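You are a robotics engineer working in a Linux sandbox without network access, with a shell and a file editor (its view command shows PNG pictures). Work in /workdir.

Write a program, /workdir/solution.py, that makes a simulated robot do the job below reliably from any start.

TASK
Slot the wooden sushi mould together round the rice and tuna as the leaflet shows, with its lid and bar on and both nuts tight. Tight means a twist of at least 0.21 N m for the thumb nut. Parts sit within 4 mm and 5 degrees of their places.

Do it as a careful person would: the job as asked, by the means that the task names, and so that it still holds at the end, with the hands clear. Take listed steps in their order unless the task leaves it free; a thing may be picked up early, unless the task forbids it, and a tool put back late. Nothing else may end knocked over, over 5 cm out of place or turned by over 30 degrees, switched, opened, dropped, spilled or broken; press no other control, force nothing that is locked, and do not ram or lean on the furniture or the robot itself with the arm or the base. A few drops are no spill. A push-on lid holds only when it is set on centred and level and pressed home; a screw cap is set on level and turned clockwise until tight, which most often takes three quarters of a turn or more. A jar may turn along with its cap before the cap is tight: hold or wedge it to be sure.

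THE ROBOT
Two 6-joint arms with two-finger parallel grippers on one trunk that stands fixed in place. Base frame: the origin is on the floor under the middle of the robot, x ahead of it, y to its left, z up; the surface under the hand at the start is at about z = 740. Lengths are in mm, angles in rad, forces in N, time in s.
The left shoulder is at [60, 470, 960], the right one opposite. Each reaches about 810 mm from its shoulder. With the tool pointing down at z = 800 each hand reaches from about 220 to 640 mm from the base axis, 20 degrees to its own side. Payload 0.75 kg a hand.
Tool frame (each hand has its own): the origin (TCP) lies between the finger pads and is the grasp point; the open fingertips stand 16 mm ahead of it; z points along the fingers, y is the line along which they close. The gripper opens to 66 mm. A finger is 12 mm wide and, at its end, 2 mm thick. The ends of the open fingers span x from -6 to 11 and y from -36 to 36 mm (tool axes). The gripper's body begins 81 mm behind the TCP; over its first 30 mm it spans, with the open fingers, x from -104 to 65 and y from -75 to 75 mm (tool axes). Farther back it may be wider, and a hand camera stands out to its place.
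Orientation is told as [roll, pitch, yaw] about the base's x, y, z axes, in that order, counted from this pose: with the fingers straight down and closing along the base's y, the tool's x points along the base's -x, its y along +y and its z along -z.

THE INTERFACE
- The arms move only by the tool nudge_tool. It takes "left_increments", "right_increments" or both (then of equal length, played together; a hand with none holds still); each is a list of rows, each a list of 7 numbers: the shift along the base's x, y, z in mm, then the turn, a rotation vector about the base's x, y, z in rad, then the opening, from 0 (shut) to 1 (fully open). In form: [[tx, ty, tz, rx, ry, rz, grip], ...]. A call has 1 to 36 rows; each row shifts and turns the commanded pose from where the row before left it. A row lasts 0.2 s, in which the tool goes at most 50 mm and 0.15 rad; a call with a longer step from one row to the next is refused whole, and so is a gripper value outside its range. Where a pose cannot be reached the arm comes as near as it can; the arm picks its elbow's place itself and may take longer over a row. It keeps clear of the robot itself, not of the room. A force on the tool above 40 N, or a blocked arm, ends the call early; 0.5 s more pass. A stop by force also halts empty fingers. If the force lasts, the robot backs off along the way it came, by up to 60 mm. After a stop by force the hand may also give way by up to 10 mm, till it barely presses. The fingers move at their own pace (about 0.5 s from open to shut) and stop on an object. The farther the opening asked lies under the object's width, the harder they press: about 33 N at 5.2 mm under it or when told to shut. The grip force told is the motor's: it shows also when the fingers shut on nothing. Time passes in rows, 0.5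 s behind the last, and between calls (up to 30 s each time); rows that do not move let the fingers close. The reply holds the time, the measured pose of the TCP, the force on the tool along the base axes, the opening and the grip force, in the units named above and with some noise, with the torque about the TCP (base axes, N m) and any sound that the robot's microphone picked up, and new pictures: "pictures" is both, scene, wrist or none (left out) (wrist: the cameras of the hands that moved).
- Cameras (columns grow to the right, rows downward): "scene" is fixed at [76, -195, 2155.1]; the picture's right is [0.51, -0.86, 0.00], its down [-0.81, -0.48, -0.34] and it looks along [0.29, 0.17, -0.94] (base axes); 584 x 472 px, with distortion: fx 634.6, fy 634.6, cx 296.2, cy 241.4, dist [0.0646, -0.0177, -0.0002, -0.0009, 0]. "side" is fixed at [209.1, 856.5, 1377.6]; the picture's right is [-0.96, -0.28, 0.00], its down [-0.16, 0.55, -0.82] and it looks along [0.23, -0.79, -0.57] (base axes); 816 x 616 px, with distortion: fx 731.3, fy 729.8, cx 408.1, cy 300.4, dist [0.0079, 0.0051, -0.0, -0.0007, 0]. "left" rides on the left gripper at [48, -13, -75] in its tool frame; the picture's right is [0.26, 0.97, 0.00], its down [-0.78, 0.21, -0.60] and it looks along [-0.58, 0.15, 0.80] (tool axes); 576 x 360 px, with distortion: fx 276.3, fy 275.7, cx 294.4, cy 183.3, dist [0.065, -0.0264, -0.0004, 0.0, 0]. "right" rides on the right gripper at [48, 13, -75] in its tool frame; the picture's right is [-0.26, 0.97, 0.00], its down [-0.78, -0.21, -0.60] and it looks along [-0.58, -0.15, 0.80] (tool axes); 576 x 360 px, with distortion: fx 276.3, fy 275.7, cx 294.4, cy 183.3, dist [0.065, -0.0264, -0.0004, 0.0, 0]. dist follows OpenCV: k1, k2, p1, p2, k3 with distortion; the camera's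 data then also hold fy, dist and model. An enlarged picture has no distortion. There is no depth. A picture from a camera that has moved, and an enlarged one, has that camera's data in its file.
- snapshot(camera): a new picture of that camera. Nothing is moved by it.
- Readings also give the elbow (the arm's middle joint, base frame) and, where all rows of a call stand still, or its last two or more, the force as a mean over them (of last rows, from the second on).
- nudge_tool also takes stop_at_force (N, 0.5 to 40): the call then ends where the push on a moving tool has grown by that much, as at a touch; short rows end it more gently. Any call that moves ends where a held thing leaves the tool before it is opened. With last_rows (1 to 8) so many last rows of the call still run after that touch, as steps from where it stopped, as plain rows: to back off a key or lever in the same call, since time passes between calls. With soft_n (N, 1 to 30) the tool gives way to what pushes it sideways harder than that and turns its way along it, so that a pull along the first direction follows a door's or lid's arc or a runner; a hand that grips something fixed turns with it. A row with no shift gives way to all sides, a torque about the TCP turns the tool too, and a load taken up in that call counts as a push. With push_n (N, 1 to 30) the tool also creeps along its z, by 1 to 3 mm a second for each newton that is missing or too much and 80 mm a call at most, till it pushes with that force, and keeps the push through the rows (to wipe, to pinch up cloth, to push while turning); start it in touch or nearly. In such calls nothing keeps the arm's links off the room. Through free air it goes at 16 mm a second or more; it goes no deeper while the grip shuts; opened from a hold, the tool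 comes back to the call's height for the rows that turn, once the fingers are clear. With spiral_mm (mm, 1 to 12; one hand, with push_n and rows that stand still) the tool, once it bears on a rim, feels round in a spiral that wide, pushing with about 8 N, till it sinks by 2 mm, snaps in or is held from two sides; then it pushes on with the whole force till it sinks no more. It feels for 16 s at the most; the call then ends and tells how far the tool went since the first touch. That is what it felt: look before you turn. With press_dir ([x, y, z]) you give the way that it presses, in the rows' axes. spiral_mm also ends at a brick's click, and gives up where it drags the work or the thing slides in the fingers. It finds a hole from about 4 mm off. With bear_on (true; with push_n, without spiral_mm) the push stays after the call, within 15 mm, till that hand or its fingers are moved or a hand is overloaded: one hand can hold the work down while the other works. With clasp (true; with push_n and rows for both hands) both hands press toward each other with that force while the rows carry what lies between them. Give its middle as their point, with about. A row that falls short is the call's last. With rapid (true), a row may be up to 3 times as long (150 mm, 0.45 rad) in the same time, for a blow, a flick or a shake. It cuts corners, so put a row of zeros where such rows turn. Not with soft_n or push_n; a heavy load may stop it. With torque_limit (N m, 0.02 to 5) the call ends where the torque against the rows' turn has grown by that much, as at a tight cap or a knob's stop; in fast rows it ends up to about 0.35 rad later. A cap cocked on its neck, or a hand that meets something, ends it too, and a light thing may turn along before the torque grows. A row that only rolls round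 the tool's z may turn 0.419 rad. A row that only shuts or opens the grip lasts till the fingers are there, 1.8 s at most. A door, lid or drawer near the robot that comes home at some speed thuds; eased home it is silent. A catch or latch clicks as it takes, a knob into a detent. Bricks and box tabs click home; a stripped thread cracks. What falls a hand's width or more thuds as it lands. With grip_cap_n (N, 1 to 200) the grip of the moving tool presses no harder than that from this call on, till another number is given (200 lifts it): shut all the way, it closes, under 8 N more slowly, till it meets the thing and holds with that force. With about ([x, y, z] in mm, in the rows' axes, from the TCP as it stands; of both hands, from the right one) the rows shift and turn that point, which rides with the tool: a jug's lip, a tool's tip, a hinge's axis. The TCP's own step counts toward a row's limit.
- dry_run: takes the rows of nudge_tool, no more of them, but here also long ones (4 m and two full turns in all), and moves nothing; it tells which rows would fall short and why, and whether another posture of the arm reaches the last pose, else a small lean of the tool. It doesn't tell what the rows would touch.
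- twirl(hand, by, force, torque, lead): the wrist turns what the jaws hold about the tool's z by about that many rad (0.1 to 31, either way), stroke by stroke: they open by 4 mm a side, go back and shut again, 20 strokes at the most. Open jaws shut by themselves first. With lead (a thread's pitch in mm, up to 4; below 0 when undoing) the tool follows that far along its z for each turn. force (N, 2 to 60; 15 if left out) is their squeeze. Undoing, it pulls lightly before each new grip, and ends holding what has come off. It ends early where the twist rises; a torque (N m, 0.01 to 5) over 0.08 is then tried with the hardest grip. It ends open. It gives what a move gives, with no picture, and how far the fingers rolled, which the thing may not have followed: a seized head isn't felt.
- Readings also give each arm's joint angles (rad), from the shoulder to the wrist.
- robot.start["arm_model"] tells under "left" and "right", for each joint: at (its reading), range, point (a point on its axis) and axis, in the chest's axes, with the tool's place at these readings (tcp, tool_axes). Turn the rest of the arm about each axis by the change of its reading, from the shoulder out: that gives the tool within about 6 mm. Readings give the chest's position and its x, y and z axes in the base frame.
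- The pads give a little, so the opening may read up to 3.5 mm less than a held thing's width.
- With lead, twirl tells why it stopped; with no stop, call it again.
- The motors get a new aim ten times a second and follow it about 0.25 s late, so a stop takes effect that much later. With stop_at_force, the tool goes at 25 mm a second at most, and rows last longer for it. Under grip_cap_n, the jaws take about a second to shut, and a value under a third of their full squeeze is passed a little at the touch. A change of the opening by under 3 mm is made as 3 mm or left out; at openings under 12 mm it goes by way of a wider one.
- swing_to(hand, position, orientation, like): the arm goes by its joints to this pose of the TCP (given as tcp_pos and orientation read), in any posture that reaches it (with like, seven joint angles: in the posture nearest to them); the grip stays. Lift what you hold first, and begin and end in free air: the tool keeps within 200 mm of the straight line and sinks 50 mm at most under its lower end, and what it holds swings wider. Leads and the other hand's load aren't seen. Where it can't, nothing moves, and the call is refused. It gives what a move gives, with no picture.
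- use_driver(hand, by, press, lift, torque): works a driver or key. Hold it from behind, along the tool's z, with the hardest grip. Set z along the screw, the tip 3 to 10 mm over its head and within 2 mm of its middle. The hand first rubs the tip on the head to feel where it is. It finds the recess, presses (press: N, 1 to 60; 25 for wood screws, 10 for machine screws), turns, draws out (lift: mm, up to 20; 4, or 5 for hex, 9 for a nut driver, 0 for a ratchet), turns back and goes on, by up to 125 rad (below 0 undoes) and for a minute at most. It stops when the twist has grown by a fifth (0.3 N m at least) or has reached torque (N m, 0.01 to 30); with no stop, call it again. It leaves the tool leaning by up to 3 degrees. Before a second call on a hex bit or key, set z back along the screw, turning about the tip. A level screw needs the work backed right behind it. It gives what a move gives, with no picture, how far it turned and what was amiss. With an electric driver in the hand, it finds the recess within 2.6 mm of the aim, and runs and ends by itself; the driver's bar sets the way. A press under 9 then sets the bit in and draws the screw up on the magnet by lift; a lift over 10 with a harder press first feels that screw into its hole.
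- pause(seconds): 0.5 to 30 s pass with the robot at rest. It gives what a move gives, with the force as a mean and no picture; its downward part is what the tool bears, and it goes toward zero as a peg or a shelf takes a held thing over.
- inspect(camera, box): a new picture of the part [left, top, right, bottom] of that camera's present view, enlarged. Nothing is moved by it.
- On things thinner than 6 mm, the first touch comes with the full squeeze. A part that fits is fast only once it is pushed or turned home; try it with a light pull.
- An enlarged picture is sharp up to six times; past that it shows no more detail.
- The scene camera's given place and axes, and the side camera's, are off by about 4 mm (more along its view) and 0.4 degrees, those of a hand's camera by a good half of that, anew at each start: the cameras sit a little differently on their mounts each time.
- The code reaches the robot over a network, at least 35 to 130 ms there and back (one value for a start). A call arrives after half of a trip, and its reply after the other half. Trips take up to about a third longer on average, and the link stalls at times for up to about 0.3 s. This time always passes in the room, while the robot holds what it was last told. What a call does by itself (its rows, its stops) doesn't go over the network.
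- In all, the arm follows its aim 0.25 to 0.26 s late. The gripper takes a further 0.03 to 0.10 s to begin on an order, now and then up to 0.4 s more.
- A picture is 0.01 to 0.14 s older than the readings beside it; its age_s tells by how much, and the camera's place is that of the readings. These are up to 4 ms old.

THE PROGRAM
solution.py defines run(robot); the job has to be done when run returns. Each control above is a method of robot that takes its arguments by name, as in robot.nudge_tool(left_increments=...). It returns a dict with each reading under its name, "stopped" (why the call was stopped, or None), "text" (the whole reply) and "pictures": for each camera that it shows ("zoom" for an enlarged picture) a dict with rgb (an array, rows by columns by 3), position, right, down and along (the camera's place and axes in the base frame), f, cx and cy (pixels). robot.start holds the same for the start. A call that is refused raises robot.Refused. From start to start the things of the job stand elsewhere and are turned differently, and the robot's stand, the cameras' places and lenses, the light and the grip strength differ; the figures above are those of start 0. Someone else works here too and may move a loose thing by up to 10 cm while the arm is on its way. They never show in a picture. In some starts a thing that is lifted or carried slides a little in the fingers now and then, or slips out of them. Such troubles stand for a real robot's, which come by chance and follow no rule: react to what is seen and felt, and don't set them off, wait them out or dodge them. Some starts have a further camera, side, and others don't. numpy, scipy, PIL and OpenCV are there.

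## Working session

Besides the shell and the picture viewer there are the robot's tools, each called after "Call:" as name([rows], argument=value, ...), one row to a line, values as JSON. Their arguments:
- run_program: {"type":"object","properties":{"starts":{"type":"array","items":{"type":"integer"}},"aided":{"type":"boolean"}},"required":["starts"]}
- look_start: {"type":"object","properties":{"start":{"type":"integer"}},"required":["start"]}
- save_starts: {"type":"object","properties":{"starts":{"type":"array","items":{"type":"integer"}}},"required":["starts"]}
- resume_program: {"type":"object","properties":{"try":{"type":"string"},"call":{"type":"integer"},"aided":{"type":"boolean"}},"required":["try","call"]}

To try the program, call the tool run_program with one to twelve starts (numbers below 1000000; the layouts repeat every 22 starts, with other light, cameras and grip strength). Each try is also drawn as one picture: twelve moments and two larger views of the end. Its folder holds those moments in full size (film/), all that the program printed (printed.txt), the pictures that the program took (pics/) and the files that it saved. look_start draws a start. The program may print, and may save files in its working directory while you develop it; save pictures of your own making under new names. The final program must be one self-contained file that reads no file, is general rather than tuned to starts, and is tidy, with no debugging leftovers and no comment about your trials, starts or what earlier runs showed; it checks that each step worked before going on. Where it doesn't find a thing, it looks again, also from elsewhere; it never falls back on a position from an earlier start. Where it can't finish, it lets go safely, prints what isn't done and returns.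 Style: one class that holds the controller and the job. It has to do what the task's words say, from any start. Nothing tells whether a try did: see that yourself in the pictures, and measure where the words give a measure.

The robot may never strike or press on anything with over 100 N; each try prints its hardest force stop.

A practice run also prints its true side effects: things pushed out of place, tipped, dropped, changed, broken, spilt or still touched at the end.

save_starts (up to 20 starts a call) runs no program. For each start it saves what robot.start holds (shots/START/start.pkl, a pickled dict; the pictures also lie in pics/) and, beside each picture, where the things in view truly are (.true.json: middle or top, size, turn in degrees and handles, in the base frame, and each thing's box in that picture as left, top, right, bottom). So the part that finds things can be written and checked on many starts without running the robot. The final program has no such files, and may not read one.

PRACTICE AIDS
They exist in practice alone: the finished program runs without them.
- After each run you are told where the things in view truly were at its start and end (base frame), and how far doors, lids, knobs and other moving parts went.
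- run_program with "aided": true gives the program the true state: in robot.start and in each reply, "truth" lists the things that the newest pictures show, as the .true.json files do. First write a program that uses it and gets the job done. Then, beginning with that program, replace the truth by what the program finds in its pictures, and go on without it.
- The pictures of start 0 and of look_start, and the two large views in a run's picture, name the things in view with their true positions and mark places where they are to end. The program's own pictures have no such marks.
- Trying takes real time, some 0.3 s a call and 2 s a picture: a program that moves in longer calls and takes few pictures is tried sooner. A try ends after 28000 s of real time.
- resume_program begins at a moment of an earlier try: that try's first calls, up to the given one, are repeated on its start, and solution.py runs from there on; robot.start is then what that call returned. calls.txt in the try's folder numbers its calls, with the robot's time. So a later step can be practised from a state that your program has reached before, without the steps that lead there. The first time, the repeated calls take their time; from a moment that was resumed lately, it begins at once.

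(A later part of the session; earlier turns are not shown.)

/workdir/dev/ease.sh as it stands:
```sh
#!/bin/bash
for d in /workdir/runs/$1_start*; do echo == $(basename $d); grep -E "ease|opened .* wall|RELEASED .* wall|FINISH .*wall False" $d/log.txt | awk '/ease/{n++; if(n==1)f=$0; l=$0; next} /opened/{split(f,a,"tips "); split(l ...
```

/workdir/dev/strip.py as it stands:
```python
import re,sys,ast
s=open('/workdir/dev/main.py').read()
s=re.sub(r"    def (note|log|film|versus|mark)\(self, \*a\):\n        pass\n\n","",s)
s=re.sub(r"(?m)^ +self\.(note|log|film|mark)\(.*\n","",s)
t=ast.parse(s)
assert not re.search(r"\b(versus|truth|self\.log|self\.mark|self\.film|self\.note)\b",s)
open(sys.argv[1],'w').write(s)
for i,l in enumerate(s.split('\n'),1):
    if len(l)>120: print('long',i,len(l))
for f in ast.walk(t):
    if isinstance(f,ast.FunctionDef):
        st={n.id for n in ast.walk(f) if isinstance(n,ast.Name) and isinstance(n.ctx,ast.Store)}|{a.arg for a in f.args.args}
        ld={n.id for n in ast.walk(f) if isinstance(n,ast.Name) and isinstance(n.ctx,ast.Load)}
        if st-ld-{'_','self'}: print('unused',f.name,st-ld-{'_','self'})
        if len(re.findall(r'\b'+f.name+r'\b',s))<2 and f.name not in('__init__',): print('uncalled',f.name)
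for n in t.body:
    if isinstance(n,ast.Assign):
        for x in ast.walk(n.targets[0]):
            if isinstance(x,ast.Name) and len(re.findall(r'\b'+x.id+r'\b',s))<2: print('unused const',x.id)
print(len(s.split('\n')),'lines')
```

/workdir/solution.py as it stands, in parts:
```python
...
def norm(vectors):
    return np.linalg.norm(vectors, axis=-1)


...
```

```bash
cd /workdir; cp dev/clean_v055.py solution.py; bash dev/ease.sh 058
```

```text
== 058_start216
n=1 first 63.9 last 63.9 opened 63.3 long wall True [-0.3 0.7 3.2 0.4 -0.2 0.4] 
n=1 first 63.8 last 63.8 opened 64.1 long wall True [-0.4 0.2 3.3 -0.6 -0.5 -0. ]
n=1 first 66.5 last 66.5 opened 67.9 end wall True [-0.1 0.6 13.8 -0.1 3.8 0.5] 
n=3 first 63.4 last 65.7 opened 66.6 end wall True [-0.3 -0.2 13.1 -0.3 1.1 -0.1] 
 [(-37.0, 1.0), (39.0, 1.0)]  [(-37.0, -2.0), (40.0, -2.0)]  [(-37.0, -1.0), (40.0, -1.0)]  [(-38.0, -1.0), (40.0, -1.0)]  [(-38.0, 1.0), (39.0, 1.0)] 
== 058_start234
n=1 first 64.4 last 64.4 opened 64.2 long wall True [-1.9 0.3 4.2 0. 0.9 0.1] 
n=1 first 63.8 last 63.8 opened 63.2 long wall True [-1.1 0.1 2.8 -0.4 0.7 0.2] 
n=4 first 63.9 last 66.2 opened 70.3 end wall True [ 0.4 0. 18. 0.2 1.6 -0.3]
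n=1 first 66.1 last 66.1 opened 66.1 end wall True [ 0.2 -0.6 13.4 -0.3 -4.1 -0.6]
 [(-39.0, 0.7), (38.0, 0.3)]  [(-39.0, 0.7), (38.0, 0.3)]  [(-39.0, 0.7), (38.0, 0.3)]  [(-39.0, -1.3), (38.0, -1.7)]  [(-39.0, -0.3), (38.0, -0.7)] 
== 058_start252
n=1 first 65.8 last 65.8 opened 67.0 long wall True [ 1.2 0.2 4.3 -0.5 -1.3 0.1]
n=1 first 64.5 last 64.5 opened 64.7 long wall True [-1.8 -0.2 3.7 0.9 1.3 0.3] 
n=1 first 67.0 last 67.0 opened 67.3 end wall True [ 0.1 0.2 13.4 -0. 4.4 -0.3]
n=1 first 66.7 last 66.7 opened 66.7 end wall True [-0.5 -0.4 16.2 -0.9 0.9 -0. ]
 [(-37.0, 0.4), (41.0, -0.3)]  [(-37.0, -0.6), (41.0, -0.3)]  [(-37.0, -0.6), (41.0, -0.3)]  [(-37.0, -1.6), (40.0, -1.3)]  [(-37.0, -1.6), (40.0, -1.3)] 
== 058_start254
n=1 first 63.3 last 63.3 opened 63.5 long wall True [-0.3 0.4 3.6 0.5 0.2 0.1] 
n=1 first 63.6 last 63.6 opened 64.2 long wall True [-0.3 0.4 2.6 -0.5 -0.3 0.1] 
n=1 first 66.7 last 66.7 opened 65.5 end wall True [ 0.3 0.1 12.2 0.3 0.7 -0.1]
n=2 first 65.4 last 65.6 opened 65.7 end wall True [-0. 0.1 14.6 -0.5 4.3 -0.1] 
 [(-37.0, 0.9), (39.1, -0.0)]  [(-37.0, 0.9), (39.1, -0.0)]  [(-36.9, 1.9), (39.1, -0.0)]  [(-37.0, 0.9), (39.1, -0.0)]  [(-37.0, 0.9), (39.1, -0.0)] 
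```

```bash
cd /workdir; cp dev/main.py dev/main_v058.py; grep -nE "PLAN end|SETBACK|close_in|FOUND end|LOST|STOP|SHIFTED.*end|RELEASED end" runs/058_start234/log.txt | awk '/PLAN end/{f=1} f' | cut -c1-190 | head -50
```

```text
397:[669] PLAN end wall right cost 0.4 direct [ 8.3  0.  49.6] pitch 0.3 roll 0 lie 0 gap 28
400:[683]   SHIFTED right end wall [  7.4 -10.2   2.4 -11.8 -12.7   0.8]
402:[688]   SHIFTED right end wall [ 0.2 -4.9  0.9 -5.7  0.3  1. ]
405:[693]   SHIFTED right end wall [-6.6 -0.1 -1.  -0.3  3.5  0.6]
407:[693]   close_in [ 1.9 -2.4  4.4]
409:[698]   close_in [2.2 3.4 5.3]
410:[698] SETBACK the fingers do not get round the end wall
412:[702] LOST end wall
429:[742] FOUND end wall closely [ 559.9 -109.4  773.1] merit 0.68 up [-0.01, 0.0, 1.0] ERR[ 1.8 -0.2 -0.2] yaw -0.3 tilt 0.4/0
464:[763] PLAN end wall right cost 2.3 direct [10.3  0.  48.6] pitch 0.45 roll 0 lie 0 gap 28
469:[778] SETBACK the end wall is not where it was
471:[783] LOST end wall
488:[824] FOUND end wall closely [ 615.2 -108.6  772.3] merit 0.66 up [-0.01, 0.0, 1.0] ERR[ 2.2  1.  -1.4] yaw -0.2 tilt 0.8/0
522:[844] PLAN end wall right cost 3.1 direct [ 5.7 -0.  51.6] pitch -0.6 roll 0 lie 0 gap 28
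528:[863]   close_in [-1.2 -0.3 -2. ]
530:[867]   close_in [ 0.8 -1.1  1.3]
532:[870]   close_in [1.3 1.  1.3]
534:[874]   close_in [-0.5 -1.2  1.6]
536:[878]   close_in [-2.1 -0.4 -1.8]
538:[881]   close_in [-0.1  0.7 -1.4]
564:[927]   SHIFTED right end wall [-1.1 -0.3  3.1 -0.3  2.9  0.3]
576:[939]   RELEASED end wall True [ 0.4  0.  18.   0.2  1.6 -0.3]
581:[965]   SHIFTED left end wall [-0.5  0.1 -5.8  0.8 -3.5  0. ]
603:[999] PLAN end wall right cost 9.0 direct [ 7.9 -0.  52.4] pitch -0.75 roll -0.1 lie 0 gap 28
609:[1015]   close_in [0.9 0.3 3.6]
611:[1019]   close_in [-1.5  0.9 -3.8]
613:[1023]   close_in [-0.4 -1.6 -2.1]
615:[1027]   close_in [1.2 0.3 3.7]
617:[1031]   close_in [ 1.2 -0.2  1.9]
619:[1035]   close_in [-1.8  0.1 -3.1]
621:[1039]   close_in [ 0.5  0.5 -0.5]
687:[1188]   SHIFTED right end wall [ 2.3  0.3  0.1  0.1 -3.3  0.5]
696:[1196]   RELEASED end wall True [ 0.2 -0.6 13.4 -0.3 -4.1 -0.6]
701:[1220]   SHIFTED left end wall [-0.6  0.1 -4.5  0.4  2.1  0.5]
```

```bash
cd /workdir; ls; ls runs | tail -5; cd dev; diff main.py main_v058.py && echo same; wc -l main.py clean_v055.py ../solution.py; diff ../solution.py clean_v055.py && echo solution_is_v055
```

```text
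dev
pics
runs
shots
solution.py
start0
057_start254
058_start216
058_start234
058_start252
058_start254
same
  2324 main.py
  2253 clean_v055.py
  2253 ../solution.py
  6830 total
solution_is_v055
```

```bash
cd /workdir/dev; python strip.py /workdir/solution.py; cp /workdir/solution.py clean_v058.py; cd /workdir; python -c "import solution; print('ok')"; rm -rf __pycache__; diff dev/clean_v055.py dev/clean_v058.py; python -m pyflakes solution.py 2>&1 | head
```

```text
2259 lines
ok
497c497
<          *[seat_at('end wall', (86 * side, 0, 20), 25, 0.8, spin=np.pi / 2, floor=66, clear=50) for side in (-1, 1)],
---
>          *[seat_at('end wall', (86 * side, 0, 20), 25, 0.8, spin=np.pi / 2, floor=67, clear=50) for side in (-1, 1)],
1681a1682,1689
>     def ease_up(self, arm, seat):
>         """Ends the hand's pressing, and lifts its fingertips to the seat's floor; lower, they would push the food."""
>         hand = self.where(arm)
>         for rise in seat.entry / 15 + 1.5 * np.arange(10):
>             self.go(arm, lifted(hand, rise), pace=0.7, learn=0)
>             if apply(self.relation(seat.on, arm)[0], fingers(12).probes)[:, 2].min() > seat.floor - 1.5:
>                 return
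> 
1714,1718c1722,1723
<         for _ in range(3):
<             # Fingertips below the floor would push the food aside as they open.
<             excess = seat.floor - apply(self.relation(seat.on, arm)[0], fingers(12).probes)[:, 2].min()
<             if excess > 0.5:
<                 self.go(arm, lifted(self.where(arm), excess), pace=0.7, learn=0)
---
>         if seat.floor:
>             self.ease_up(arm, seat)
python3.13: No module named pyflakes
```

Call:
run_program(starts=[257,258,259,260,261,262,263,264,265,266,267,268])

```text
start 257: the program ran to its end; ended at 1757 s after 930 calls; force stops 0; side effects: none; picture: runs/059_start257/film.png
truly, at the start (base frame, mm): mould base middle [452.0, 20.0, 815.0], turned -90.0 degrees; rice bar middle [362.0, 354.0, 761.0], turned 153.0 degrees; tuna slice middle [494.0, 409.0, 754.0], turned 124.0 degrees; tuna slice middle [518.0, 295.0, 754.0], turned -15.0 degrees; long wall middle [392.0, -260.0, 774.0], turned -90.0 degrees; long wall middle [447.0, -260.0, 774.0], turned -90.0 degrees; end wall middle [507.0, -215.0, 774.0], turned -90.0 degrees; end wall middle [562.0, -215.0, 774.0], turned -90.0 degrees; mould lid middle [624.0, 254.0, 765.0], turned -84.0 degrees; clamp bar middle [614.0, -72.0, 756.0], turned -91.0 degrees; thumb nut middle [529.0, -332.0, 757.0], turned 42.0 degrees; thumb nut middle [628.0, -259.0, 757.0], turned 69.0 degrees; black cutting board middle [507.0, 20.0, 748.0], turned -90.0 degrees; sushi mould leaflet middle [779.0, 49.0, 873.0], turned -90.0 degrees
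truly, at the end (base frame, mm): mould base middle [275.0, -24.0, 806.0], turned -91.0 degrees; rice bar middle [274.0, -24.0, 780.0], turned 89.0 degrees; tuna slice middle [274.0, -63.0, 797.0], turned 89.0 degrees; tuna slice middle [275.0, 15.0, 797.0], turned 89.0 degrees; long wall middle [244.0, -24.0, 785.0], turned 89.0 degrees; long wall middle [306.0, -25.0, 785.0], turned 89.0 degrees; end wall middle [273.0, -110.0, 785.0], turned 179.0 degrees; end wall middle [276.0, 61.0, 785.0], turned 179.0 degrees; mould lid middle [275.0, -24.0, 819.0], turned -91.0 degrees; clamp bar middle [275.0, -25.0, 843.0], turned -91.0 degrees; thumb nut middle [273.0, -150.0, 858.0], turned 128.0 degrees; thumb nut middle [277.0, 102.0, 858.0], turned 158.0 degrees
Setback: the lid is not where it was.
The mould is together and both nuts are tight.

start 258: the program ran to its end; ended at 1726 s after 897 calls; force stops 0; side effects: none; picture: runs/059_start258/film.png
truly, at the start (base frame, mm): mould base middle [370.0, 75.0, 815.0], turned 20.0 degrees; rice bar middle [350.0, 349.0, 760.0], turned -54.0 degrees; tuna slice middle [535.0, 423.0, 754.0], turned 108.0 degrees; tuna slice middle [492.0, 296.0, 754.0], turned -90.0 degrees; long wall middle [392.0, -210.0, 774.0], turned -90.0 degrees; long wall middle [447.0, -210.0, 774.0], turned -90.0 degrees; end wall middle [507.0, -165.0, 774.0], turned -90.0 degrees; end wall middle [562.0, -165.0, 774.0], turned -90.0 degrees; mould lid middle [631.0, 388.0, 765.0], turned -89.0 degrees; clamp bar middle [573.0, 133.0, 756.0], turned -91.0 degrees; thumb nut middle [607.0, -215.0, 757.0], turned -140.0 degrees; thumb nut middle [593.0, -304.0, 757.0], turned -106.0 degrees; black cutting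 board middle [507.0, 70.0, 748.0], turned -90.0 degrees
truly, at the end (base frame, mm): mould base middle [278.0, -31.0, 806.0], turned 90.0 degrees; rice bar middle [277.0, -30.0, 780.0], turned 90.0 degrees; tuna slice middle [277.0, -71.0, 797.0], turned -90.0 degrees; tuna slice middle [277.0, 7.0, 797.0], turned 90.0 degrees; long wall middle [247.0, -31.0, 785.0], turned 90.0 degrees; long wall middle [309.0, -31.0, 785.0], turned 90.0 degrees; end wall middle [278.0, -117.0, 785.0], turned -180.0 degrees; end wall middle [277.0, 55.0, 785.0], turned -179.0 degrees; mould lid middle [278.0, -30.0, 819.0], turned -89.0 degrees; clamp bar middle [278.0, -31.0, 843.0], turned -90.0 degrees; thumb nut middle [278.0, -157.0, 858.0], turned -53.0 degrees; thumb nut middle [277.0, 95.0, 858.0], turned -23.0 degrees
The mould is together and both nuts are tight.

start 259: the program ran to its end; ended at 1855 s after 952 calls; force stops 0; side effects: none; picture: runs/059_start259/film.png
truly, at the start (base frame, mm): mould base middle [373.0, 47.0, 815.0], turned 6.0 degrees; rice bar middle [413.0, 457.0, 761.0], turned -21.0 degrees; tuna slice middle [542.0, 471.0, 754.0], turned 94.0 degrees; tuna slice middle [493.0, 322.0, 754.0], turned -90.0 degrees; long wall middle [391.0, -183.0, 774.0], turned -90.0 degrees; long wall middle [446.0, -184.0, 774.0], turned -90.0 degrees; end wall middle [506.0, -139.0, 774.0], turned -90.0 degrees; end wall middle [561.0, -139.0, 774.0], turned -90.0 degrees; mould lid middle [665.0, 476.0, 764.0], turned 88.0 degrees; clamp bar middle [567.0, 96.0, 756.0], turned -90.0 degrees; thumb nut middle [634.0, -285.0, 757.0], turned 158.0 degrees; thumb nut middle [656.0, -190.0, 757.0], turned 130.0 degrees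; black cutting board middle [507.0, 96.0, 748.0], turned -90.0 degrees; sushi mould leaflet middle [780.0, 120.0, 873.0], turned -90.0 degrees
truly, at the end (base frame, mm): mould base middle [275.0, -29.0, 806.0], turned 90.0 degrees; rice bar middle [275.0, -29.0, 780.0], turned -90.0 degrees; tuna slice middle [275.0, -67.0, 797.0], turned -90.0 degrees; tuna slice middle [274.0, 9.0, 797.0], turned 90.0 degrees; long wall middle [244.0, -29.0, 785.0], turned 90.0 degrees; long wall middle [306.0, -29.0, 785.0], turned 90.0 degrees; end wall middle [275.0, -115.0, 785.0], turned 180.0 degrees; end wall middle [275.0, 57.0, 785.0], turned 180.0 degrees; mould lid middle [274.0, -27.0, 819.0], turned -90.0 degrees; clamp bar middle [275.0, -29.0, 843.0], turned -90.0 degrees; thumb nut middle [275.0, 97.0, 858.0], turned -114.0 degrees; thumb nut middle [275.0, -155.0, 858.0], turned 174.0 degrees
The mould is together and both nuts are tight.

start 260: the program ran to its end; ended at 1692 s after 879 calls; force stops 0; side effects: none; picture: runs/059_start260/film.png
truly, at the start (base frame, mm): mould base middle [444.0, 56.0, 815.0], turned -92.0 degrees; rice bar middle [367.0, 369.0, 761.0], turned -141.0 degrees; tuna slice middle [519.0, 462.0, 753.0], turned -103.0 degrees; tuna slice middle [491.0, 280.0, 754.0], turned -92.0 degrees; long wall middle [375.0, -222.0, 774.0], turned -92.0 degrees; long wall middle [430.0, -224.0, 774.0], turned -92.0 degrees; end wall middle [491.0, -181.0, 774.0], turned -92.0 degrees; end wall middle [546.0, -183.0, 774.0], turned -92.0 degrees; mould lid middle [583.0, 331.0, 765.0], turned -92.0 degrees; clamp bar middle [587.0, 91.0, 756.0], turned -100.0 degrees; thumb nut middle [627.0, -212.0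, 757.0], turned 4.0 degrees; thumb nut middle [600.0, -294.0, 757.0], turned 18.0 degrees; black cutting board middle [499.0, 54.0, 748.0], turned -92.0 degrees
truly, at the end (base frame, mm): mould base middle [266.0, -11.0, 806.0], turned -91.0 degrees; rice bar middle [267.0, -11.0, 780.0], turned -91.0 degrees; tuna slice middle [265.0, -49.0, 797.0], turned -91.0 degrees; tuna slice middle [267.0, 27.0, 797.0], turned 89.0 degrees; long wall middle [235.0, -11.0, 785.0], turned 89.0 degrees; long wall middle [297.0, -12.0, 785.0], turned -91.0 degrees; end wall middle [265.0, -97.0, 785.0], turned 179.0 degrees; end wall middle [267.0, 75.0, 785.0], turned 179.0 degrees; mould lid middle [265.0, -11.0, 819.0], turned -91.0 degrees; clamp bar middle [266.0, -11.0, 843.0], turned -91.0 degrees; thumb nut middle [264.0, -137.0, 858.0], turned 90.0 degrees; thumb nut middle [268.0, 115.0, 858.0], turned 99.0 degrees
The mould is together and both nuts are tight.

start 261: the program ran to its end; ended at 1829 s after 943 calls; force stops 1, the hardest at 48 N; side effects: none; picture: runs/059_start261/film.png
truly, at the start (base frame, mm): mould base middle [452.0, 70.0, 815.0], turned -90.0 degrees; rice bar middle [342.0, 352.0, 760.0], turned -11.0 degrees; tuna slice middle [670.0, 344.0, 752.0], turned -51.0 degrees; tuna slice middle [408.0, 265.0, 754.0], turned -162.0 degrees; long wall middle [392.0, -210.0, 774.0], turned -90.0 degrees; long wall middle [447.0, -210.0, 774.0], turned -90.0 degrees; end wall middle [507.0, -165.0, 774.0], turned -90.0 degrees; end wall middle [562.0, -165.0, 774.0], turned -90.0 degrees; mould lid middle [534.0, 447.0, 765.0], turned 27.0 degrees; clamp bar middle [605.0, 43.0, 756.0], turned 112.0 degrees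; thumb nut middle [641.0, -299.0, 757.0], turned -74.0 degrees; thumb nut middle [639.0, -166.0, 757.0], turned 84.0 degrees; black cutting board middle [507.0, 70.0, 748.0], turned -90.0 degrees
truly, at the end (base frame, mm): mould base middle [278.0, -16.0, 806.0], turned -89.0 degrees; rice bar middle [279.0, -15.0, 780.0], turned 91.0 degrees; tuna slice middle [280.0, -54.0, 797.0], turned -89.0 degrees; tuna slice middle [278.0, 23.0, 797.0], turned -89.0 degrees; long wall middle [247.0, -16.0, 785.0], turned 91.0 degrees; long wall middle [309.0, -15.0, 785.0], turned -89.0 degrees; end wall middle [279.0, -102.0, 785.0], turned -179.0 degrees; end wall middle [277.0, 70.0, 785.0], turned -179.0 degrees; mould lid middle [278.0, -16.0, 819.0], turned -89.0 degrees; clamp bar middle [278.0, -16.0, 843.0], turned 92.0 degrees; thumb nut middle [281.0, -142.0, 858.0], turned 12.0 degrees; thumb nut middle [275.0, 110.0, 858.0], turned 173.0 degrees
Setback: the rice is not where it was.
Setback: the nut is not where it was.
The mould is together and both nuts are tight.

start 262: the program ran to its end; ended at 1774 s after 927 calls; force stops 0; side effects: none; picture: runs/059_start262/film.png
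truly, at the start (base frame, mm): mould base middle [341.0, 135.0, 814.0], turned -72.0 degrees; rice bar middle [352.0, 476.0, 759.0], turned 57.0 degrees; tuna slice middle [516.0, 495.0, 751.0], turned -45.0 degrees; tuna slice middle [492.0, 296.0, 754.0], turned -90.0 degrees; long wall middle [392.0, -210.0, 774.0], turned -90.0 degrees; long wall middle [447.0, -210.0, 774.0], turned -90.0 degrees; end wall middle [507.0, -165.0, 774.0], turned -90.0 degrees; end wall middle [562.0, -165.0, 774.0], turned -90.0 degrees; mould lid middle [646.0, 416.0, 765.0], turned -50.0 degrees; clamp bar middle [567.0, 70.0, 756.0], turned -90.0 degrees; thumb nut middle [637.0, -166.0, 757.0], turned 75.0 degrees; thumb nut middle [514.0, -21.0, 757.0], turned 19.0 degrees; black cutting board middle [507.0, 70.0, 748.0], turned -90.0 degrees
truly, at the end (base frame, mm): mould base middle [277.0, -26.0, 806.0], turned -90.0 degrees; rice bar middle [277.0, -27.0, 780.0], turned 90.0 degrees; tuna slice middle [278.0, -66.0, 797.0], turned 90.0 degrees; tuna slice middle [278.0, 12.0, 797.0], turned 90.0 degrees; long wall middle [246.0, -26.0, 785.0], turned 90.0 degrees; long wall middle [308.0, -26.0, 785.0], turned 90.0 degrees; end wall middle [278.0, -112.0, 785.0], turned -180.0 degrees; end wall middle [277.0, 60.0, 785.0], turned -179.0 degrees; mould lid middle [277.0, -27.0, 819.0], turned -90.0 degrees; clamp bar middle [277.0, -26.0, 843.0], turned -89.0 degrees; thumb nut middle [277.0, 100.0, 858.0], turned 158.0 degrees; thumb nut middle [278.0, -152.0, 858.0], turned 104.0 degrees
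Setback: the rice has to be taken another way.
The mould is together and both nuts are tight.

start 263: the program ran to its end; ended at 2279 s after 1204 calls; force stops 0; side effects: none; picture: runs/059_start263/film.png
truly, at the start (base frame, mm): mould base middle [442.0, 17.0, 815.0], turned 176.0 degrees; rice bar middle [368.0, 348.0, 757.0], turned 111.0 degrees; tuna slice middle [488.0, 270.0, 754.0], turned 67.0 degrees; tuna slice middle [598.0, 312.0, 754.0], turned -178.0 degrees; long wall middle [445.0, -220.0, 774.0], turned -90.0 degrees; long wall middle [500.0, -219.0, 774.0], turned -90.0 degrees; end wall middle [559.0, -174.0, 774.0], turned -90.0 degrees; end wall middle [614.0, -174.0, 774.0], turned -90.0 degrees; mould lid middle [646.0, 447.0, 765.0], turned -125.0 degrees; clamp bar middle [618.0, 61.0, 756.0], turned -90.0 degrees; thumb nut middle [702.0, -297.0, 757.0], turned 130.0 degrees; thumb nut middle [584.0, -274.0, 757.0], turned 142.0 degrees; black cutting board middle [558.0, 61.0, 748.0], turned -90.0 degrees
truly, at the end (base frame, mm): mould base middle [326.0, -29.0, 806.0], turned -88.0 degrees; rice bar middle [327.0, -30.0, 780.0], turned -89.0 degrees; tuna slice middle [326.0, 9.0, 797.0], turned -89.0 degrees; tuna slice middle [328.0, -69.0, 797.0], turned -89.0 degrees; long wall middle [357.0, -28.0, 785.0], turned 91.0 degrees; long wall middle [295.0, -30.0, 785.0], turned 91.0 degrees; end wall middle [329.0, -115.0, 785.0], turned -178.0 degrees; end wall middle [324.0, 57.0, 785.0], turned -178.0 degrees; mould lid middle [326.0, -30.0, 819.0], turned 92.0 degrees; clamp bar middle [326.0, -29.0, 843.0], turned -88.0 degrees; thumb nut middle [323.0, 97.0, 858.0], turned -140.0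 degrees; thumb nut middle [330.0, -155.0, 858.0], turned -130.0 degrees
Setback: the base is not where it was.
Setback: the long wall has slipped from the fingers.
The mould is together and both nuts are tight.

start 264: the program ran to its end; ended at 1810 s after 947 calls; force stops 0; side effects: none; picture: runs/059_start264/film.png
truly, at the start (base frame, mm): mould base middle [374.0, 71.0, 815.0], turned 156.0 degrees; rice bar middle [353.0, 347.0, 760.0], turned 48.0 degrees; tuna slice middle [500.0, 376.0, 754.0], turned -93.0 degrees; tuna slice middle [494.0, 268.0, 754.0], turned -93.0 degrees; long wall middle [369.0, -232.0, 774.0], turned -93.0 degrees; long wall middle [424.0, -235.0, 774.0], turned -93.0 degrees; end wall middle [486.0, -193.0, 774.0], turned -93.0 degrees; end wall middle [541.0, -195.0, 774.0], turned -93.0 degrees; mould lid middle [634.0, 404.0, 765.0], turned -41.0 degrees; clamp bar middle [558.0, 39.0, 756.0], turned -93.0 degrees; thumb nut middle [604.0, -266.0, 757.0], turned -157.0 degrees; thumb nut middle [588.0, -348.0, 757.0], turned -64.0 degrees; black cutting board middle [498.0, 42.0, 748.0], turned -93.0 degrees
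truly, at the end (base frame, mm): mould base middle [267.0, -19.0, 806.0], turned 89.0 degrees; rice bar middle [266.0, -20.0, 780.0], turned 88.0 degrees; tuna slice middle [265.0, -58.0, 797.0], turned 88.0 degrees; tuna slice middle [267.0, 19.0, 797.0], turned 89.0 degrees; long wall middle [236.0, -19.0, 785.0], turned -91.0 degrees; long wall middle [298.0, -20.0, 785.0], turned -91.0 degrees; end wall middle [265.0, -105.0, 785.0], turned 179.0 degrees; end wall middle [269.0, 66.0, 785.0], turned 178.0 degrees; mould lid middle [266.0, -19.0, 819.0], turned -91.0 degrees; clamp bar middle [267.0, -20.0, 843.0], turned -92.0 degrees; thumb nut middle [264.0, -145.0, 858.0], turned -78.0 degrees; thumb nut middle [269.0, 106.0, 858.0], turned 20.0 degrees
Setback: the rice has slipped from the fingers.
Setback: the rice is not where it was.
The mould is together and both nuts are tight.

start 265: the program ran to its end; ended at 1632 s after 839 calls; force stops 0; side effects: none; picture: runs/059_start265/film.png
truly, at the start (base frame, mm): mould base middle [364.0, 71.0, 815.0], turned 163.0 degrees; rice bar middle [375.0, 299.0, 761.0], turned -108.0 degrees; tuna slice middle [492.0, 354.0, 754.0], turned -90.0 degrees; tuna slice middle [492.0, 246.0, 754.0], turned -90.0 degrees; long wall middle [392.0, -260.0, 774.0], turned -90.0 degrees; long wall middle [447.0, -260.0, 774.0], turned -90.0 degrees; end wall middle [507.0, -215.0, 774.0], turned -90.0 degrees; end wall middle [562.0, -215.0, 774.0], turned -90.0 degrees; mould lid middle [609.0, 384.0, 765.0], turned -5.0 degrees; clamp bar middle [580.0, 92.0, 756.0], turned 91.0 degrees; thumb nut middle [517.0, -361.0, 757.0], turned 88.0 degrees; thumb nut middle [605.0, -390.0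, 753.0], turned 39.0 degrees; black cutting board middle [507.0, 20.0, 748.0], turned -90.0 degrees; sushi mould leaflet middle [783.0, -60.0, 873.0], turned -89.0 degrees
truly, at the end (base frame, mm): mould base middle [273.0, -20.0, 806.0], turned 90.0 degrees; rice bar middle [273.0, -20.0, 780.0], turned 90.0 degrees; tuna slice middle [273.0, -58.0, 797.0], turned -90.0 degrees; tuna slice middle [273.0, 18.0, 797.0], turned 90.0 degrees; long wall middle [242.0, -20.0, 785.0], turned 90.0 degrees; long wall middle [304.0, -20.0, 785.0], turned -91.0 degrees; end wall middle [272.0, -106.0, 785.0], turned 179.0 degrees; end wall middle [274.0, 66.0, 785.0], turned 179.0 degrees; mould lid middle [273.0, -21.0, 819.0], turned -90.0 degrees; clamp bar middle [273.0, -20.0, 843.0], turned 89.0 degrees; thumb nut middle [272.0, -146.0, 858.0], turned 173.0 degrees; thumb nut middle [273.0, 106.0, 858.0], turned 156.0 degrees
The mould is together and both nuts are tight.

start 266: the program ran to its end; ended at 2145 s after 1108 calls; force stops 0; side effects: none; picture: runs/059_start266/film.png
truly, at the start (base frame, mm): mould base middle [348.0, -79.0, 815.0], turned 1.0 degrees; rice bar middle [276.0, 329.0, 752.0], turned -138.0 degrees; tuna slice middle [514.0, 435.0, 749.0], turned 0.0 degrees; tuna slice middle [499.0, 289.0, 754.0], turned -56.0 degrees; long wall middle [387.0, -269.0, 774.0], turned -90.0 degrees; long wall middle [442.0, -269.0, 774.0], turned -90.0 degrees; end wall middle [502.0, -224.0, 774.0], turned -90.0 degrees; end wall middle [557.0, -224.0, 774.0], turned -90.0 degrees; mould lid middle [646.0, 331.0, 765.0], turned -14.0 degrees; clamp bar middle [562.0, 11.0, 756.0], turned -90.0 degrees; thumb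 nut middle [334.0, -194.0, 754.0], turned -83.0 degrees; thumb nut middle [509.0, -377.0, 757.0], turned 58.0 degrees; black cutting board middle [502.0, 11.0, 748.0], turned -90.0 degrees
truly, at the end (base frame, mm): mould base middle [270.0, -21.0, 806.0], turned 92.0 degrees; rice bar middle [270.0, -21.0, 780.0], turned -88.0 degrees; tuna slice middle [271.0, -60.0, 797.0], turned 92.0 degrees; tuna slice middle [269.0, 18.0, 797.0], turned 92.0 degrees; long wall middle [240.0, -21.0, 785.0], turned 92.0 degrees; long wall middle [301.0, -20.0, 785.0], turned 92.0 degrees; end wall middle [273.0, -107.0, 785.0], turned -178.0 degrees; end wall middle [268.0, 65.0, 785.0], turned -178.0 degrees; mould lid middle [271.0, -20.0, 819.0], turned -88.0 degrees; clamp bar middle [270.0, -20.0, 843.0], turned -88.0 degrees; thumb nut middle [274.0, -146.0, 858.0], turned 47.0 degrees; thumb nut middle [267.0, 105.0, 858.0], turned 147.0 degrees
Setback: the fingers do not get round the tuna.
The mould is together and both nuts are tight.

start 267: the program ran to its end; ended at 2162 s after 1096 calls; force stops 0; side effects: none; picture: runs/059_start267/film.png
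truly, at the start (base frame, mm): mould base middle [349.0, 108.0, 814.0], turned -139.0 degrees; rice bar middle [344.0, 448.0, 759.0], turned 60.0 degrees; tuna slice middle [423.0, 313.0, 754.0], turned 99.0 degrees; tuna slice middle [492.0, 346.0, 754.0], turned -90.0 degrees; long wall middle [392.0, -160.0, 774.0], turned -90.0 degrees; long wall middle [447.0, -160.0, 774.0], turned -90.0 degrees; end wall middle [507.0, -115.0, 774.0], turned -90.0 degrees; end wall middle [562.0, -115.0, 774.0], turned -90.0 degrees; mould lid middle [590.0, 466.0, 765.0], turned -108.0 degrees; clamp bar middle [567.0, 120.0, 756.0], turned -90.0 degrees; thumb nut middle [535.0, -216.0, 757.0], turned 58.0 degrees; thumb nut middle [640.0, -315.0, 748.0], turned 12.0 degrees; black cutting board middle [507.0, 120.0, 748.0], turned -90.0 degrees
truly, at the end (base frame, mm): mould base middle [275.0, -23.0, 806.0], turned -88.0 degrees; rice bar middle [275.0, -24.0, 780.0], turned 92.0 degrees; tuna slice middle [272.0, 16.0, 797.0], turned -88.0 degrees; tuna slice middle [276.0, -63.0, 797.0], turned -88.0 degrees; long wall middle [244.0, -25.0, 785.0], turned 92.0 degrees; long wall middle [306.0, -22.0, 785.0], turned 92.0 degrees; end wall middle [278.0, -109.0, 785.0], turned -178.0 degrees; end wall middle [272.0, 63.0, 785.0], turned -177.0 degrees; mould lid middle [274.0, -23.0, 819.0], turned 92.0 degrees; clamp bar middle [275.0, -23.0, 843.0], turned -88.0 degrees; thumb nut middle [280.0, -149.0, 858.0], turned 162.0 degrees; thumb nut middle [270.0, 103.0, 858.0], turned 101.0 degrees
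Setback: the bar has slipped from the fingers.
Setback: the nut has slipped from the fingers.
The mould is together and both nuts are tight.

start 268: the program ran to its end; ended at 1789 s after 958 calls; force stops 0; side effects: none; picture: runs/059_start268/film.png
truly, at the start (base frame, mm): mould base middle [350.0, 119.0, 815.0], turned -137.0 degrees; rice bar middle [368.0, 423.0, 761.0], turned 48.0 degrees; tuna slice middle [494.0, 447.0, 754.0], turned -92.0 degrees; tuna slice middle [543.0, 345.0, 754.0], turned -131.0 degrees; long wall middle [371.0, -163.0, 774.0], turned -92.0 degrees; long wall middle [426.0, -165.0, 774.0], turned -92.0 degrees; end wall middle [487.0, -122.0, 774.0], turned -92.0 degrees; end wall middle [542.0, -124.0, 774.0], turned -92.0 degrees; mould lid middle [626.0, 440.0, 765.0], turned -14.0 degrees; clamp bar middle [620.0, -73.0, 756.0], turned -84.0 degrees; thumb nut middle [613.0, -289.0, 757.0], turned -6.0 degrees; thumb nut middle [501.0, -216.0, 757.0], turned -129.0 degrees; black cutting board middle [496.0, 113.0, 748.0], turned -92.0 degrees
truly, at the end (base frame, mm): mould base middle [263.0, -7.0, 806.0], turned -92.0 degrees; rice bar middle [262.0, -7.0, 780.0], turned 88.0 degrees; tuna slice middle [260.0, -46.0, 797.0], turned 88.0 degrees; tuna slice middle [263.0, 32.0, 797.0], turned -93.0 degrees; long wall middle [231.0, -6.0, 785.0], turned -92.0 degrees; long wall middle [294.0, -8.0, 785.0], turned 87.0 degrees; end wall middle [259.0, -93.0, 785.0], turned 177.0 degrees; end wall middle [266.0, 79.0, 785.0], turned 177.0 degrees; mould lid middle [263.0, -7.0, 819.0], turned -92.0 degrees; clamp bar middle [262.0, -7.0, 843.0], turned -93.0 degrees; thumb nut middle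 [268.0, 119.0, 858.0], turned 128.0 degrees; thumb nut middle [257.0, -133.0, 858.0], turned -47.0 degrees
The mould is together and both nuts are tight.
```

```bash
cd /workdir; diff solution.py dev/clean_v058.py && echo solution_is_v058; ls runs/059_start261; ls runs/059_start261/film; head -c 1500 runs/059_start261/calls.txt; echo; grep -n -i "force\|stop" runs/059_start261/calls.txt | head -20; cat dev/rep.sh
```

```text
solution_is_v058
calls.txt
film
film.png
pics
printed.txt
solution.py
00_0s.png
01_50s.png
02_94s.png
03_158s.png
04_278s.png
05_440s.png
06_612s.png
07_844s.png
08_1043s.png
09_1286s.png
10_1511s.png
11_1829s.png
1 0.8 s swing_to
2 1.6 s swing_to
3 6.0 s nudge_tool
4 13.5 s nudge_tool
5 13.6 s inspect
6 15.1 s inspect
7 16.4 s inspect
8 19.7 s inspect
9 21.5 s inspect
10 23.3 s inspect
11 25.5 s inspect
12 27.8 s inspect
13 29.7 s inspect
14 31.5 s inspect
15 33.1 s inspect
16 34.6 s inspect
17 36.6 s inspect
18 38.6 s inspect
19 39.8 s inspect
20 41.4 s inspect
21 42.4 s inspect
22 42.8 s inspect
23 46.9 s nudge_tool
24 46.9 s inspect
25 50.5 s nudge_tool
26 50.5 s inspect
27 56.3 s nudge_tool
28 56.4 s inspect
29 56.6 s inspect
30 64.3 s nudge_tool
31 68.3 s nudge_tool
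32 68.4 s inspect
33 72.2 s nudge_tool
34 72.2 s inspect
35 78.0 s nudge_tool
36 78.1 s inspect
37 79.3 s nudge_tool
38 87.2 s nudge_tool
39 88.8 s nudge_tool
40 88.8 s inspect
41 90.1 s nudge_tool
42 91.5 s nudge_tool
43 94.5 s nudge_tool
44 94.5 s inspect
45 97.7 s nudge_tool
46 97.7 s inspect
47 98.8 s nudge_tool
48 106.3 s nudge_tool
49 106.3 s inspect
50 107.7 s nudge_tool
51 109.1 s nudge_tool
52 112.1 s nudge_tool
53 112.1 s inspect
54 115.3 s nudge_tool
55 115.4 s inspect
56 118.9 s nudge_tool
57 119.0 s inspect
58 122.7 s nudge_tool
59 122.8 s inspect
60 125.3 s nudge_tool
61 127.7 s nudge_tool
62 129.1 s nudge_tool
63 130.4 s nudge_tool
64 131.8 s nudge_tool
65 133.2 s nudge_tool
66 134.6 s nudge_tool
67 136.0 s nudge_tool
68 137.4 s nudge_tool
69 138.8 s nudge_tool
70 140.2 s nudge_tool
71 141.5 s nudge_tool
72 143.0 s nudge_tool
73 144.4 s nudge_tool
74 145.8 s nudge_tool
75 147.2 s nudge_tool
76 148.5 s n
#!/bin/bash
# rep.sh NNN [regex] [width]
for d in /workdir/runs/$1_start*; do echo "== $(basename $d)"; grep -E "${2:-SETBACK|CRASH|STOP|SHOVE|HANDOVER|ADOPTED|IN HAND}" $d/log.txt | cut -c1-${3:-170}; done
```

View /workdir/runs/059_start261/film.png

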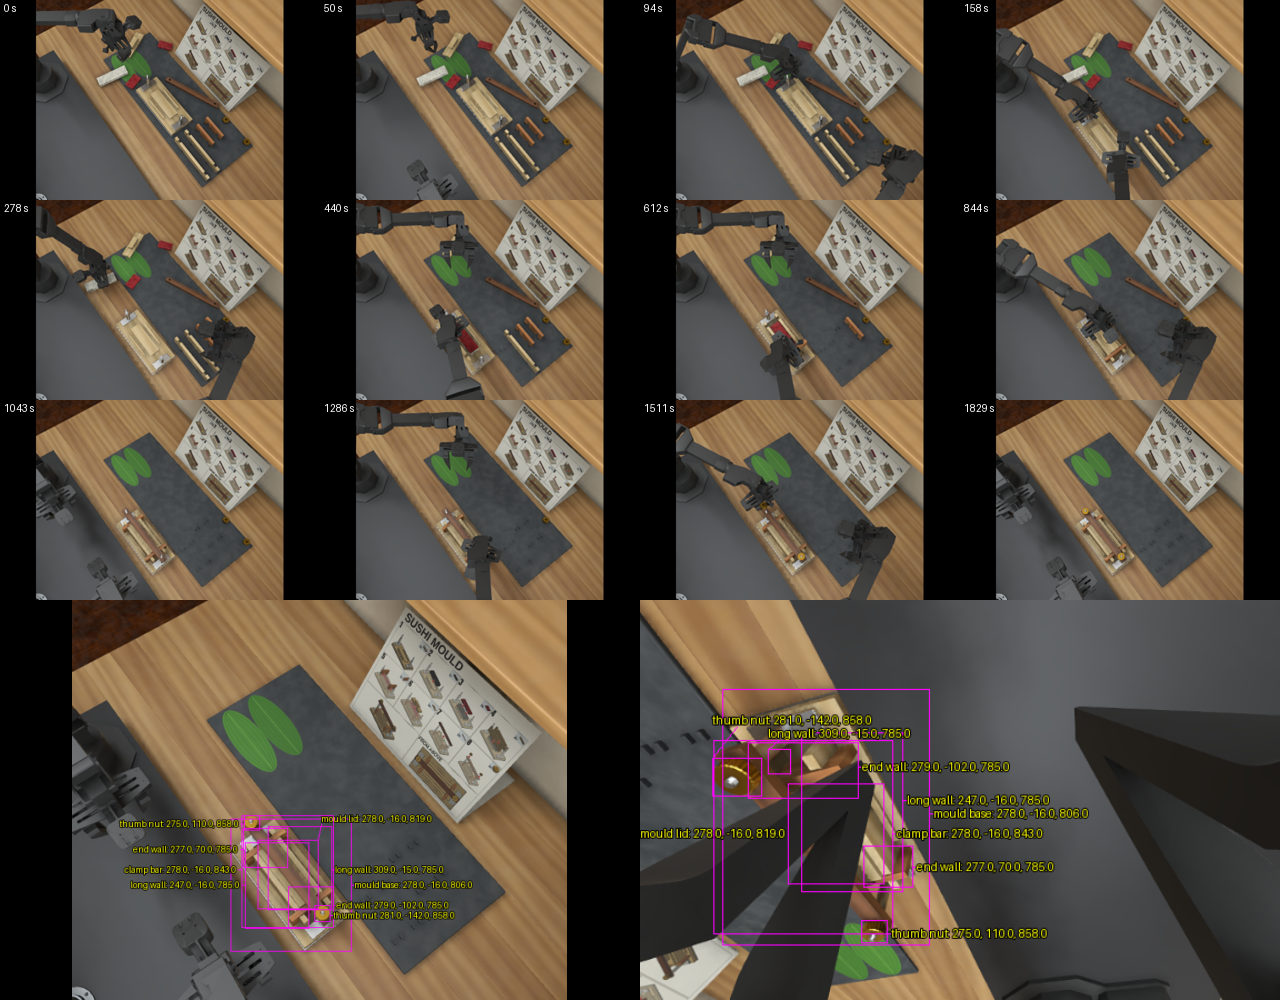

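```bash
cd /workdir; cat > /tmp/end059.py <<'EOF'
import numpy as np
# base, rice, tuna x2, long x2, end x2, lid, bar, nut x2 : x, y, z, turn
E = {
257:[(275,-24,806,-91),(274,-24,780,89),(274,-63,797,89),(275,15,797,89),(244,-24,785,89),(306,-25,785,89),(273,-110,785,179),(276,61,785,179),(275,-24,819,-91),(275,-25,843,-91),(273,-150,858,0),(277,102,858,0)],
258:[(278,-31,806,90),(277,-30,780,90),(277,-71,797,-90),(277,7,797,90),(247,-31,785,90),(309,-31,785,90),(278,-117,785,-180),(277,55,785,-179),(278,-30,819,-89),(278,-31,843,-90),(278,-157,858,0),(277,95,858,0)],
259:[(275,-29,806,90),(275,-29,780,-90),(275,-67,797,-90),(274,9,797,90),(244,-29,785,90),(306,-29,785,90),(275,-115,785,180),(275,57,785,180),(274,-27,819,-90),(275,-29,843,-90),(275,97,858,0),(275,-155,858,0)],
260:[(266,-11,806,-91),(267,-11,780,-91),(265,-49,797,-91),(267,27,797,89),(235,-11,785,89),(297,-12,785,-91),(265,-97,785,179),(267,75,785,179),(265,-11,819,-91),(266,-11,843,-91),(264,-137,858,0),(268,115,858,0)],
261:[(278,-16,806,-89),(279,-15,780,91),(280,-54,797,-89),(278,23,797,-89),(247,-16,785,91),(309,-15,785,-89),(279,-102,785,-179),(277,70,785,-179),(278,-16,819,-89),(278,-16,843,92),(281,-142,858,0),(275,110,858,0)],
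262:[(277,-26,806,-90),(277,-27,780,90),(278,-66,797,90),(278,12,797,90),(246,-26,785,90),(308,-26,785,90),(278,-112,785,-180),(277,60,785,-179),(277,-27,819,-90),(277,-26,843,-89),(277,100,858,0),(278,-152,858,0)],
263:[(326,-29,806,-88),(327,-30,780,-89),(326,9,797,-89),(328,-69,797,-89),(357,-28,785,91),(295,-30,785,91),(329,-115,785,-178),(324,57,785,-178),(326,-30,819,92),(326,-29,843,-88),(323,97,858,0),(330,-155,858,0)],
264:[(267,-19,806,89),(266,-20,780,88),(265,-58,797,88),(267,19,797,89),(236,-19,785,-91),(298,-20,785,-91),(265,-105,785,179),(269,66,785,178),(266,-19,819,-91),(267,-20,843,-92),(264,-145,858,0),(269,106,858,0)],
265:[(273,-20,806,90),(273,-20,780,90),(273,-58,797,-90),(273,18,797,90),(242,-20,785,90),(304,-20,785,-91),(272,-106,785,179),(274,66,785,179),(273,-21,819,-90),(273,-20,843,89),(272,-146,858,0),(273,106,858,0)],
266:[(270,-21,806,92),(270,-21,780,-88),(271,-60,797,92),(269,18,797,92),(240,-21,785,92),(301,-20,785,92),(273,-107,785,-178),(268,65,785,-178),(271,-20,819,-88),(270,-20,843,-88),(274,-146,858,0),(267,105,858,0)],
267:[(275,-23,806,-88),(275,-24,780,92),(272,16,797,-88),(276,-63,797,-88),(244,-25,785,92),(306,-22,785,92),(278,-109,785,-178),(272,63,785,-177),(274,-23,819,92),(275,-23,843,-88),(280,-149,858,0),(270,103,858,0)],
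268:[(263,-7,806,-92),(262,-7,780,88),(260,-46,797,88),(263,32,797,-93),(231,-6,785,-92),(294,-8,785,87),(259,-93,785,177),(266,79,785,177),(263,-7,819,-92),(262,-7,843,-93),(268,119,858,0),(257,-133,858,0)],
}
names=['rice','tuna','tuna','long','long','end','end','lid','bar','nut','nut']
want=[(0,0,-26),(38.8,0,-9),(38.8,0,-9),(0,31,-21),(0,31,-21),(86,0,-21),(86,0,-21),(0,0,13),(0,0,37),(126,0,52),(126,0,52)]
for s,P in E.items():
    b=np.array(P[0],float); a=np.radians(b[3]); R=np.array([[np.cos(a),np.sin(a),0],[-np.sin(a),np.cos(a),0],[0,0,1]])
    worst=[];ang=[]
    for n,w,p in zip(names,want,P[1:]):
        d=R@(np.array(p[:3],float)-b[:3]); d[:2]=np.abs(d[:2])
        worst.append((np.linalg.norm(d-w),n))
        if n!='nut':
            ang.append(abs((p[3]-b[3]-(90 if n=='end' else 0)+90)%180-90))
    print(s,'worst %.1f mm (%s)'%max(worst),'worst turn %d deg'%max(ang))
EOF
python /tmp/end059.py; cat runs/059_start261/printed.txt; awk '{print $4, $5, $6, $7, $8}' runs/059_start261/calls.txt | sort | uniq -c; grep -n "def tighten\|torque\|TIGHT\|moment" solution.py | head -40
```

```text
257 worst 1.1 mm (end) worst turn 0 deg
258 worst 1.6 mm (tuna) worst turn 1 deg
259 worst 2.2 mm (lid) worst turn 0 deg
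260 worst 1.0 mm (rice) worst turn 0 deg
261 worst 1.5 mm (tuna) worst turn 1 deg
262 worst 1.6 mm (tuna) worst turn 1 deg
263 worst 1.6 mm (tuna) worst turn 1 deg
264 worst 1.4 mm (rice) worst turn 1 deg
265 worst 1.0 mm (lid) worst turn 1 deg
266 worst 1.5 mm (long) worst turn 0 deg
267 worst 1.7 mm (tuna) worst turn 1 deg
268 worst 1.7 mm (tuna) worst turn 1 deg
Setback: the rice is not where it was.
Setback: the nut is not where it was.
The mould is together and both nuts are tight.
    356 inspect    
    571 nudge_tool    
     11 pause    
      5 swing_to    
505:SNUG, FIRM, TIGHT = 0.15, 0.27, 0.32
1968:        return abs(np.dot(self.reply[arm.name + '_moment'], arm.reading[:3, 2]))
1983:            if most > TIGHT or arm.gap < gap - 1.3:
2006:                resists = not self.roll(arm, 2 * STROKE, torque_limit=SNUG)
2012:            if max(twists, default=0) > TIGHT or sum(twist > FIRM for twist in twists) > 2:
```

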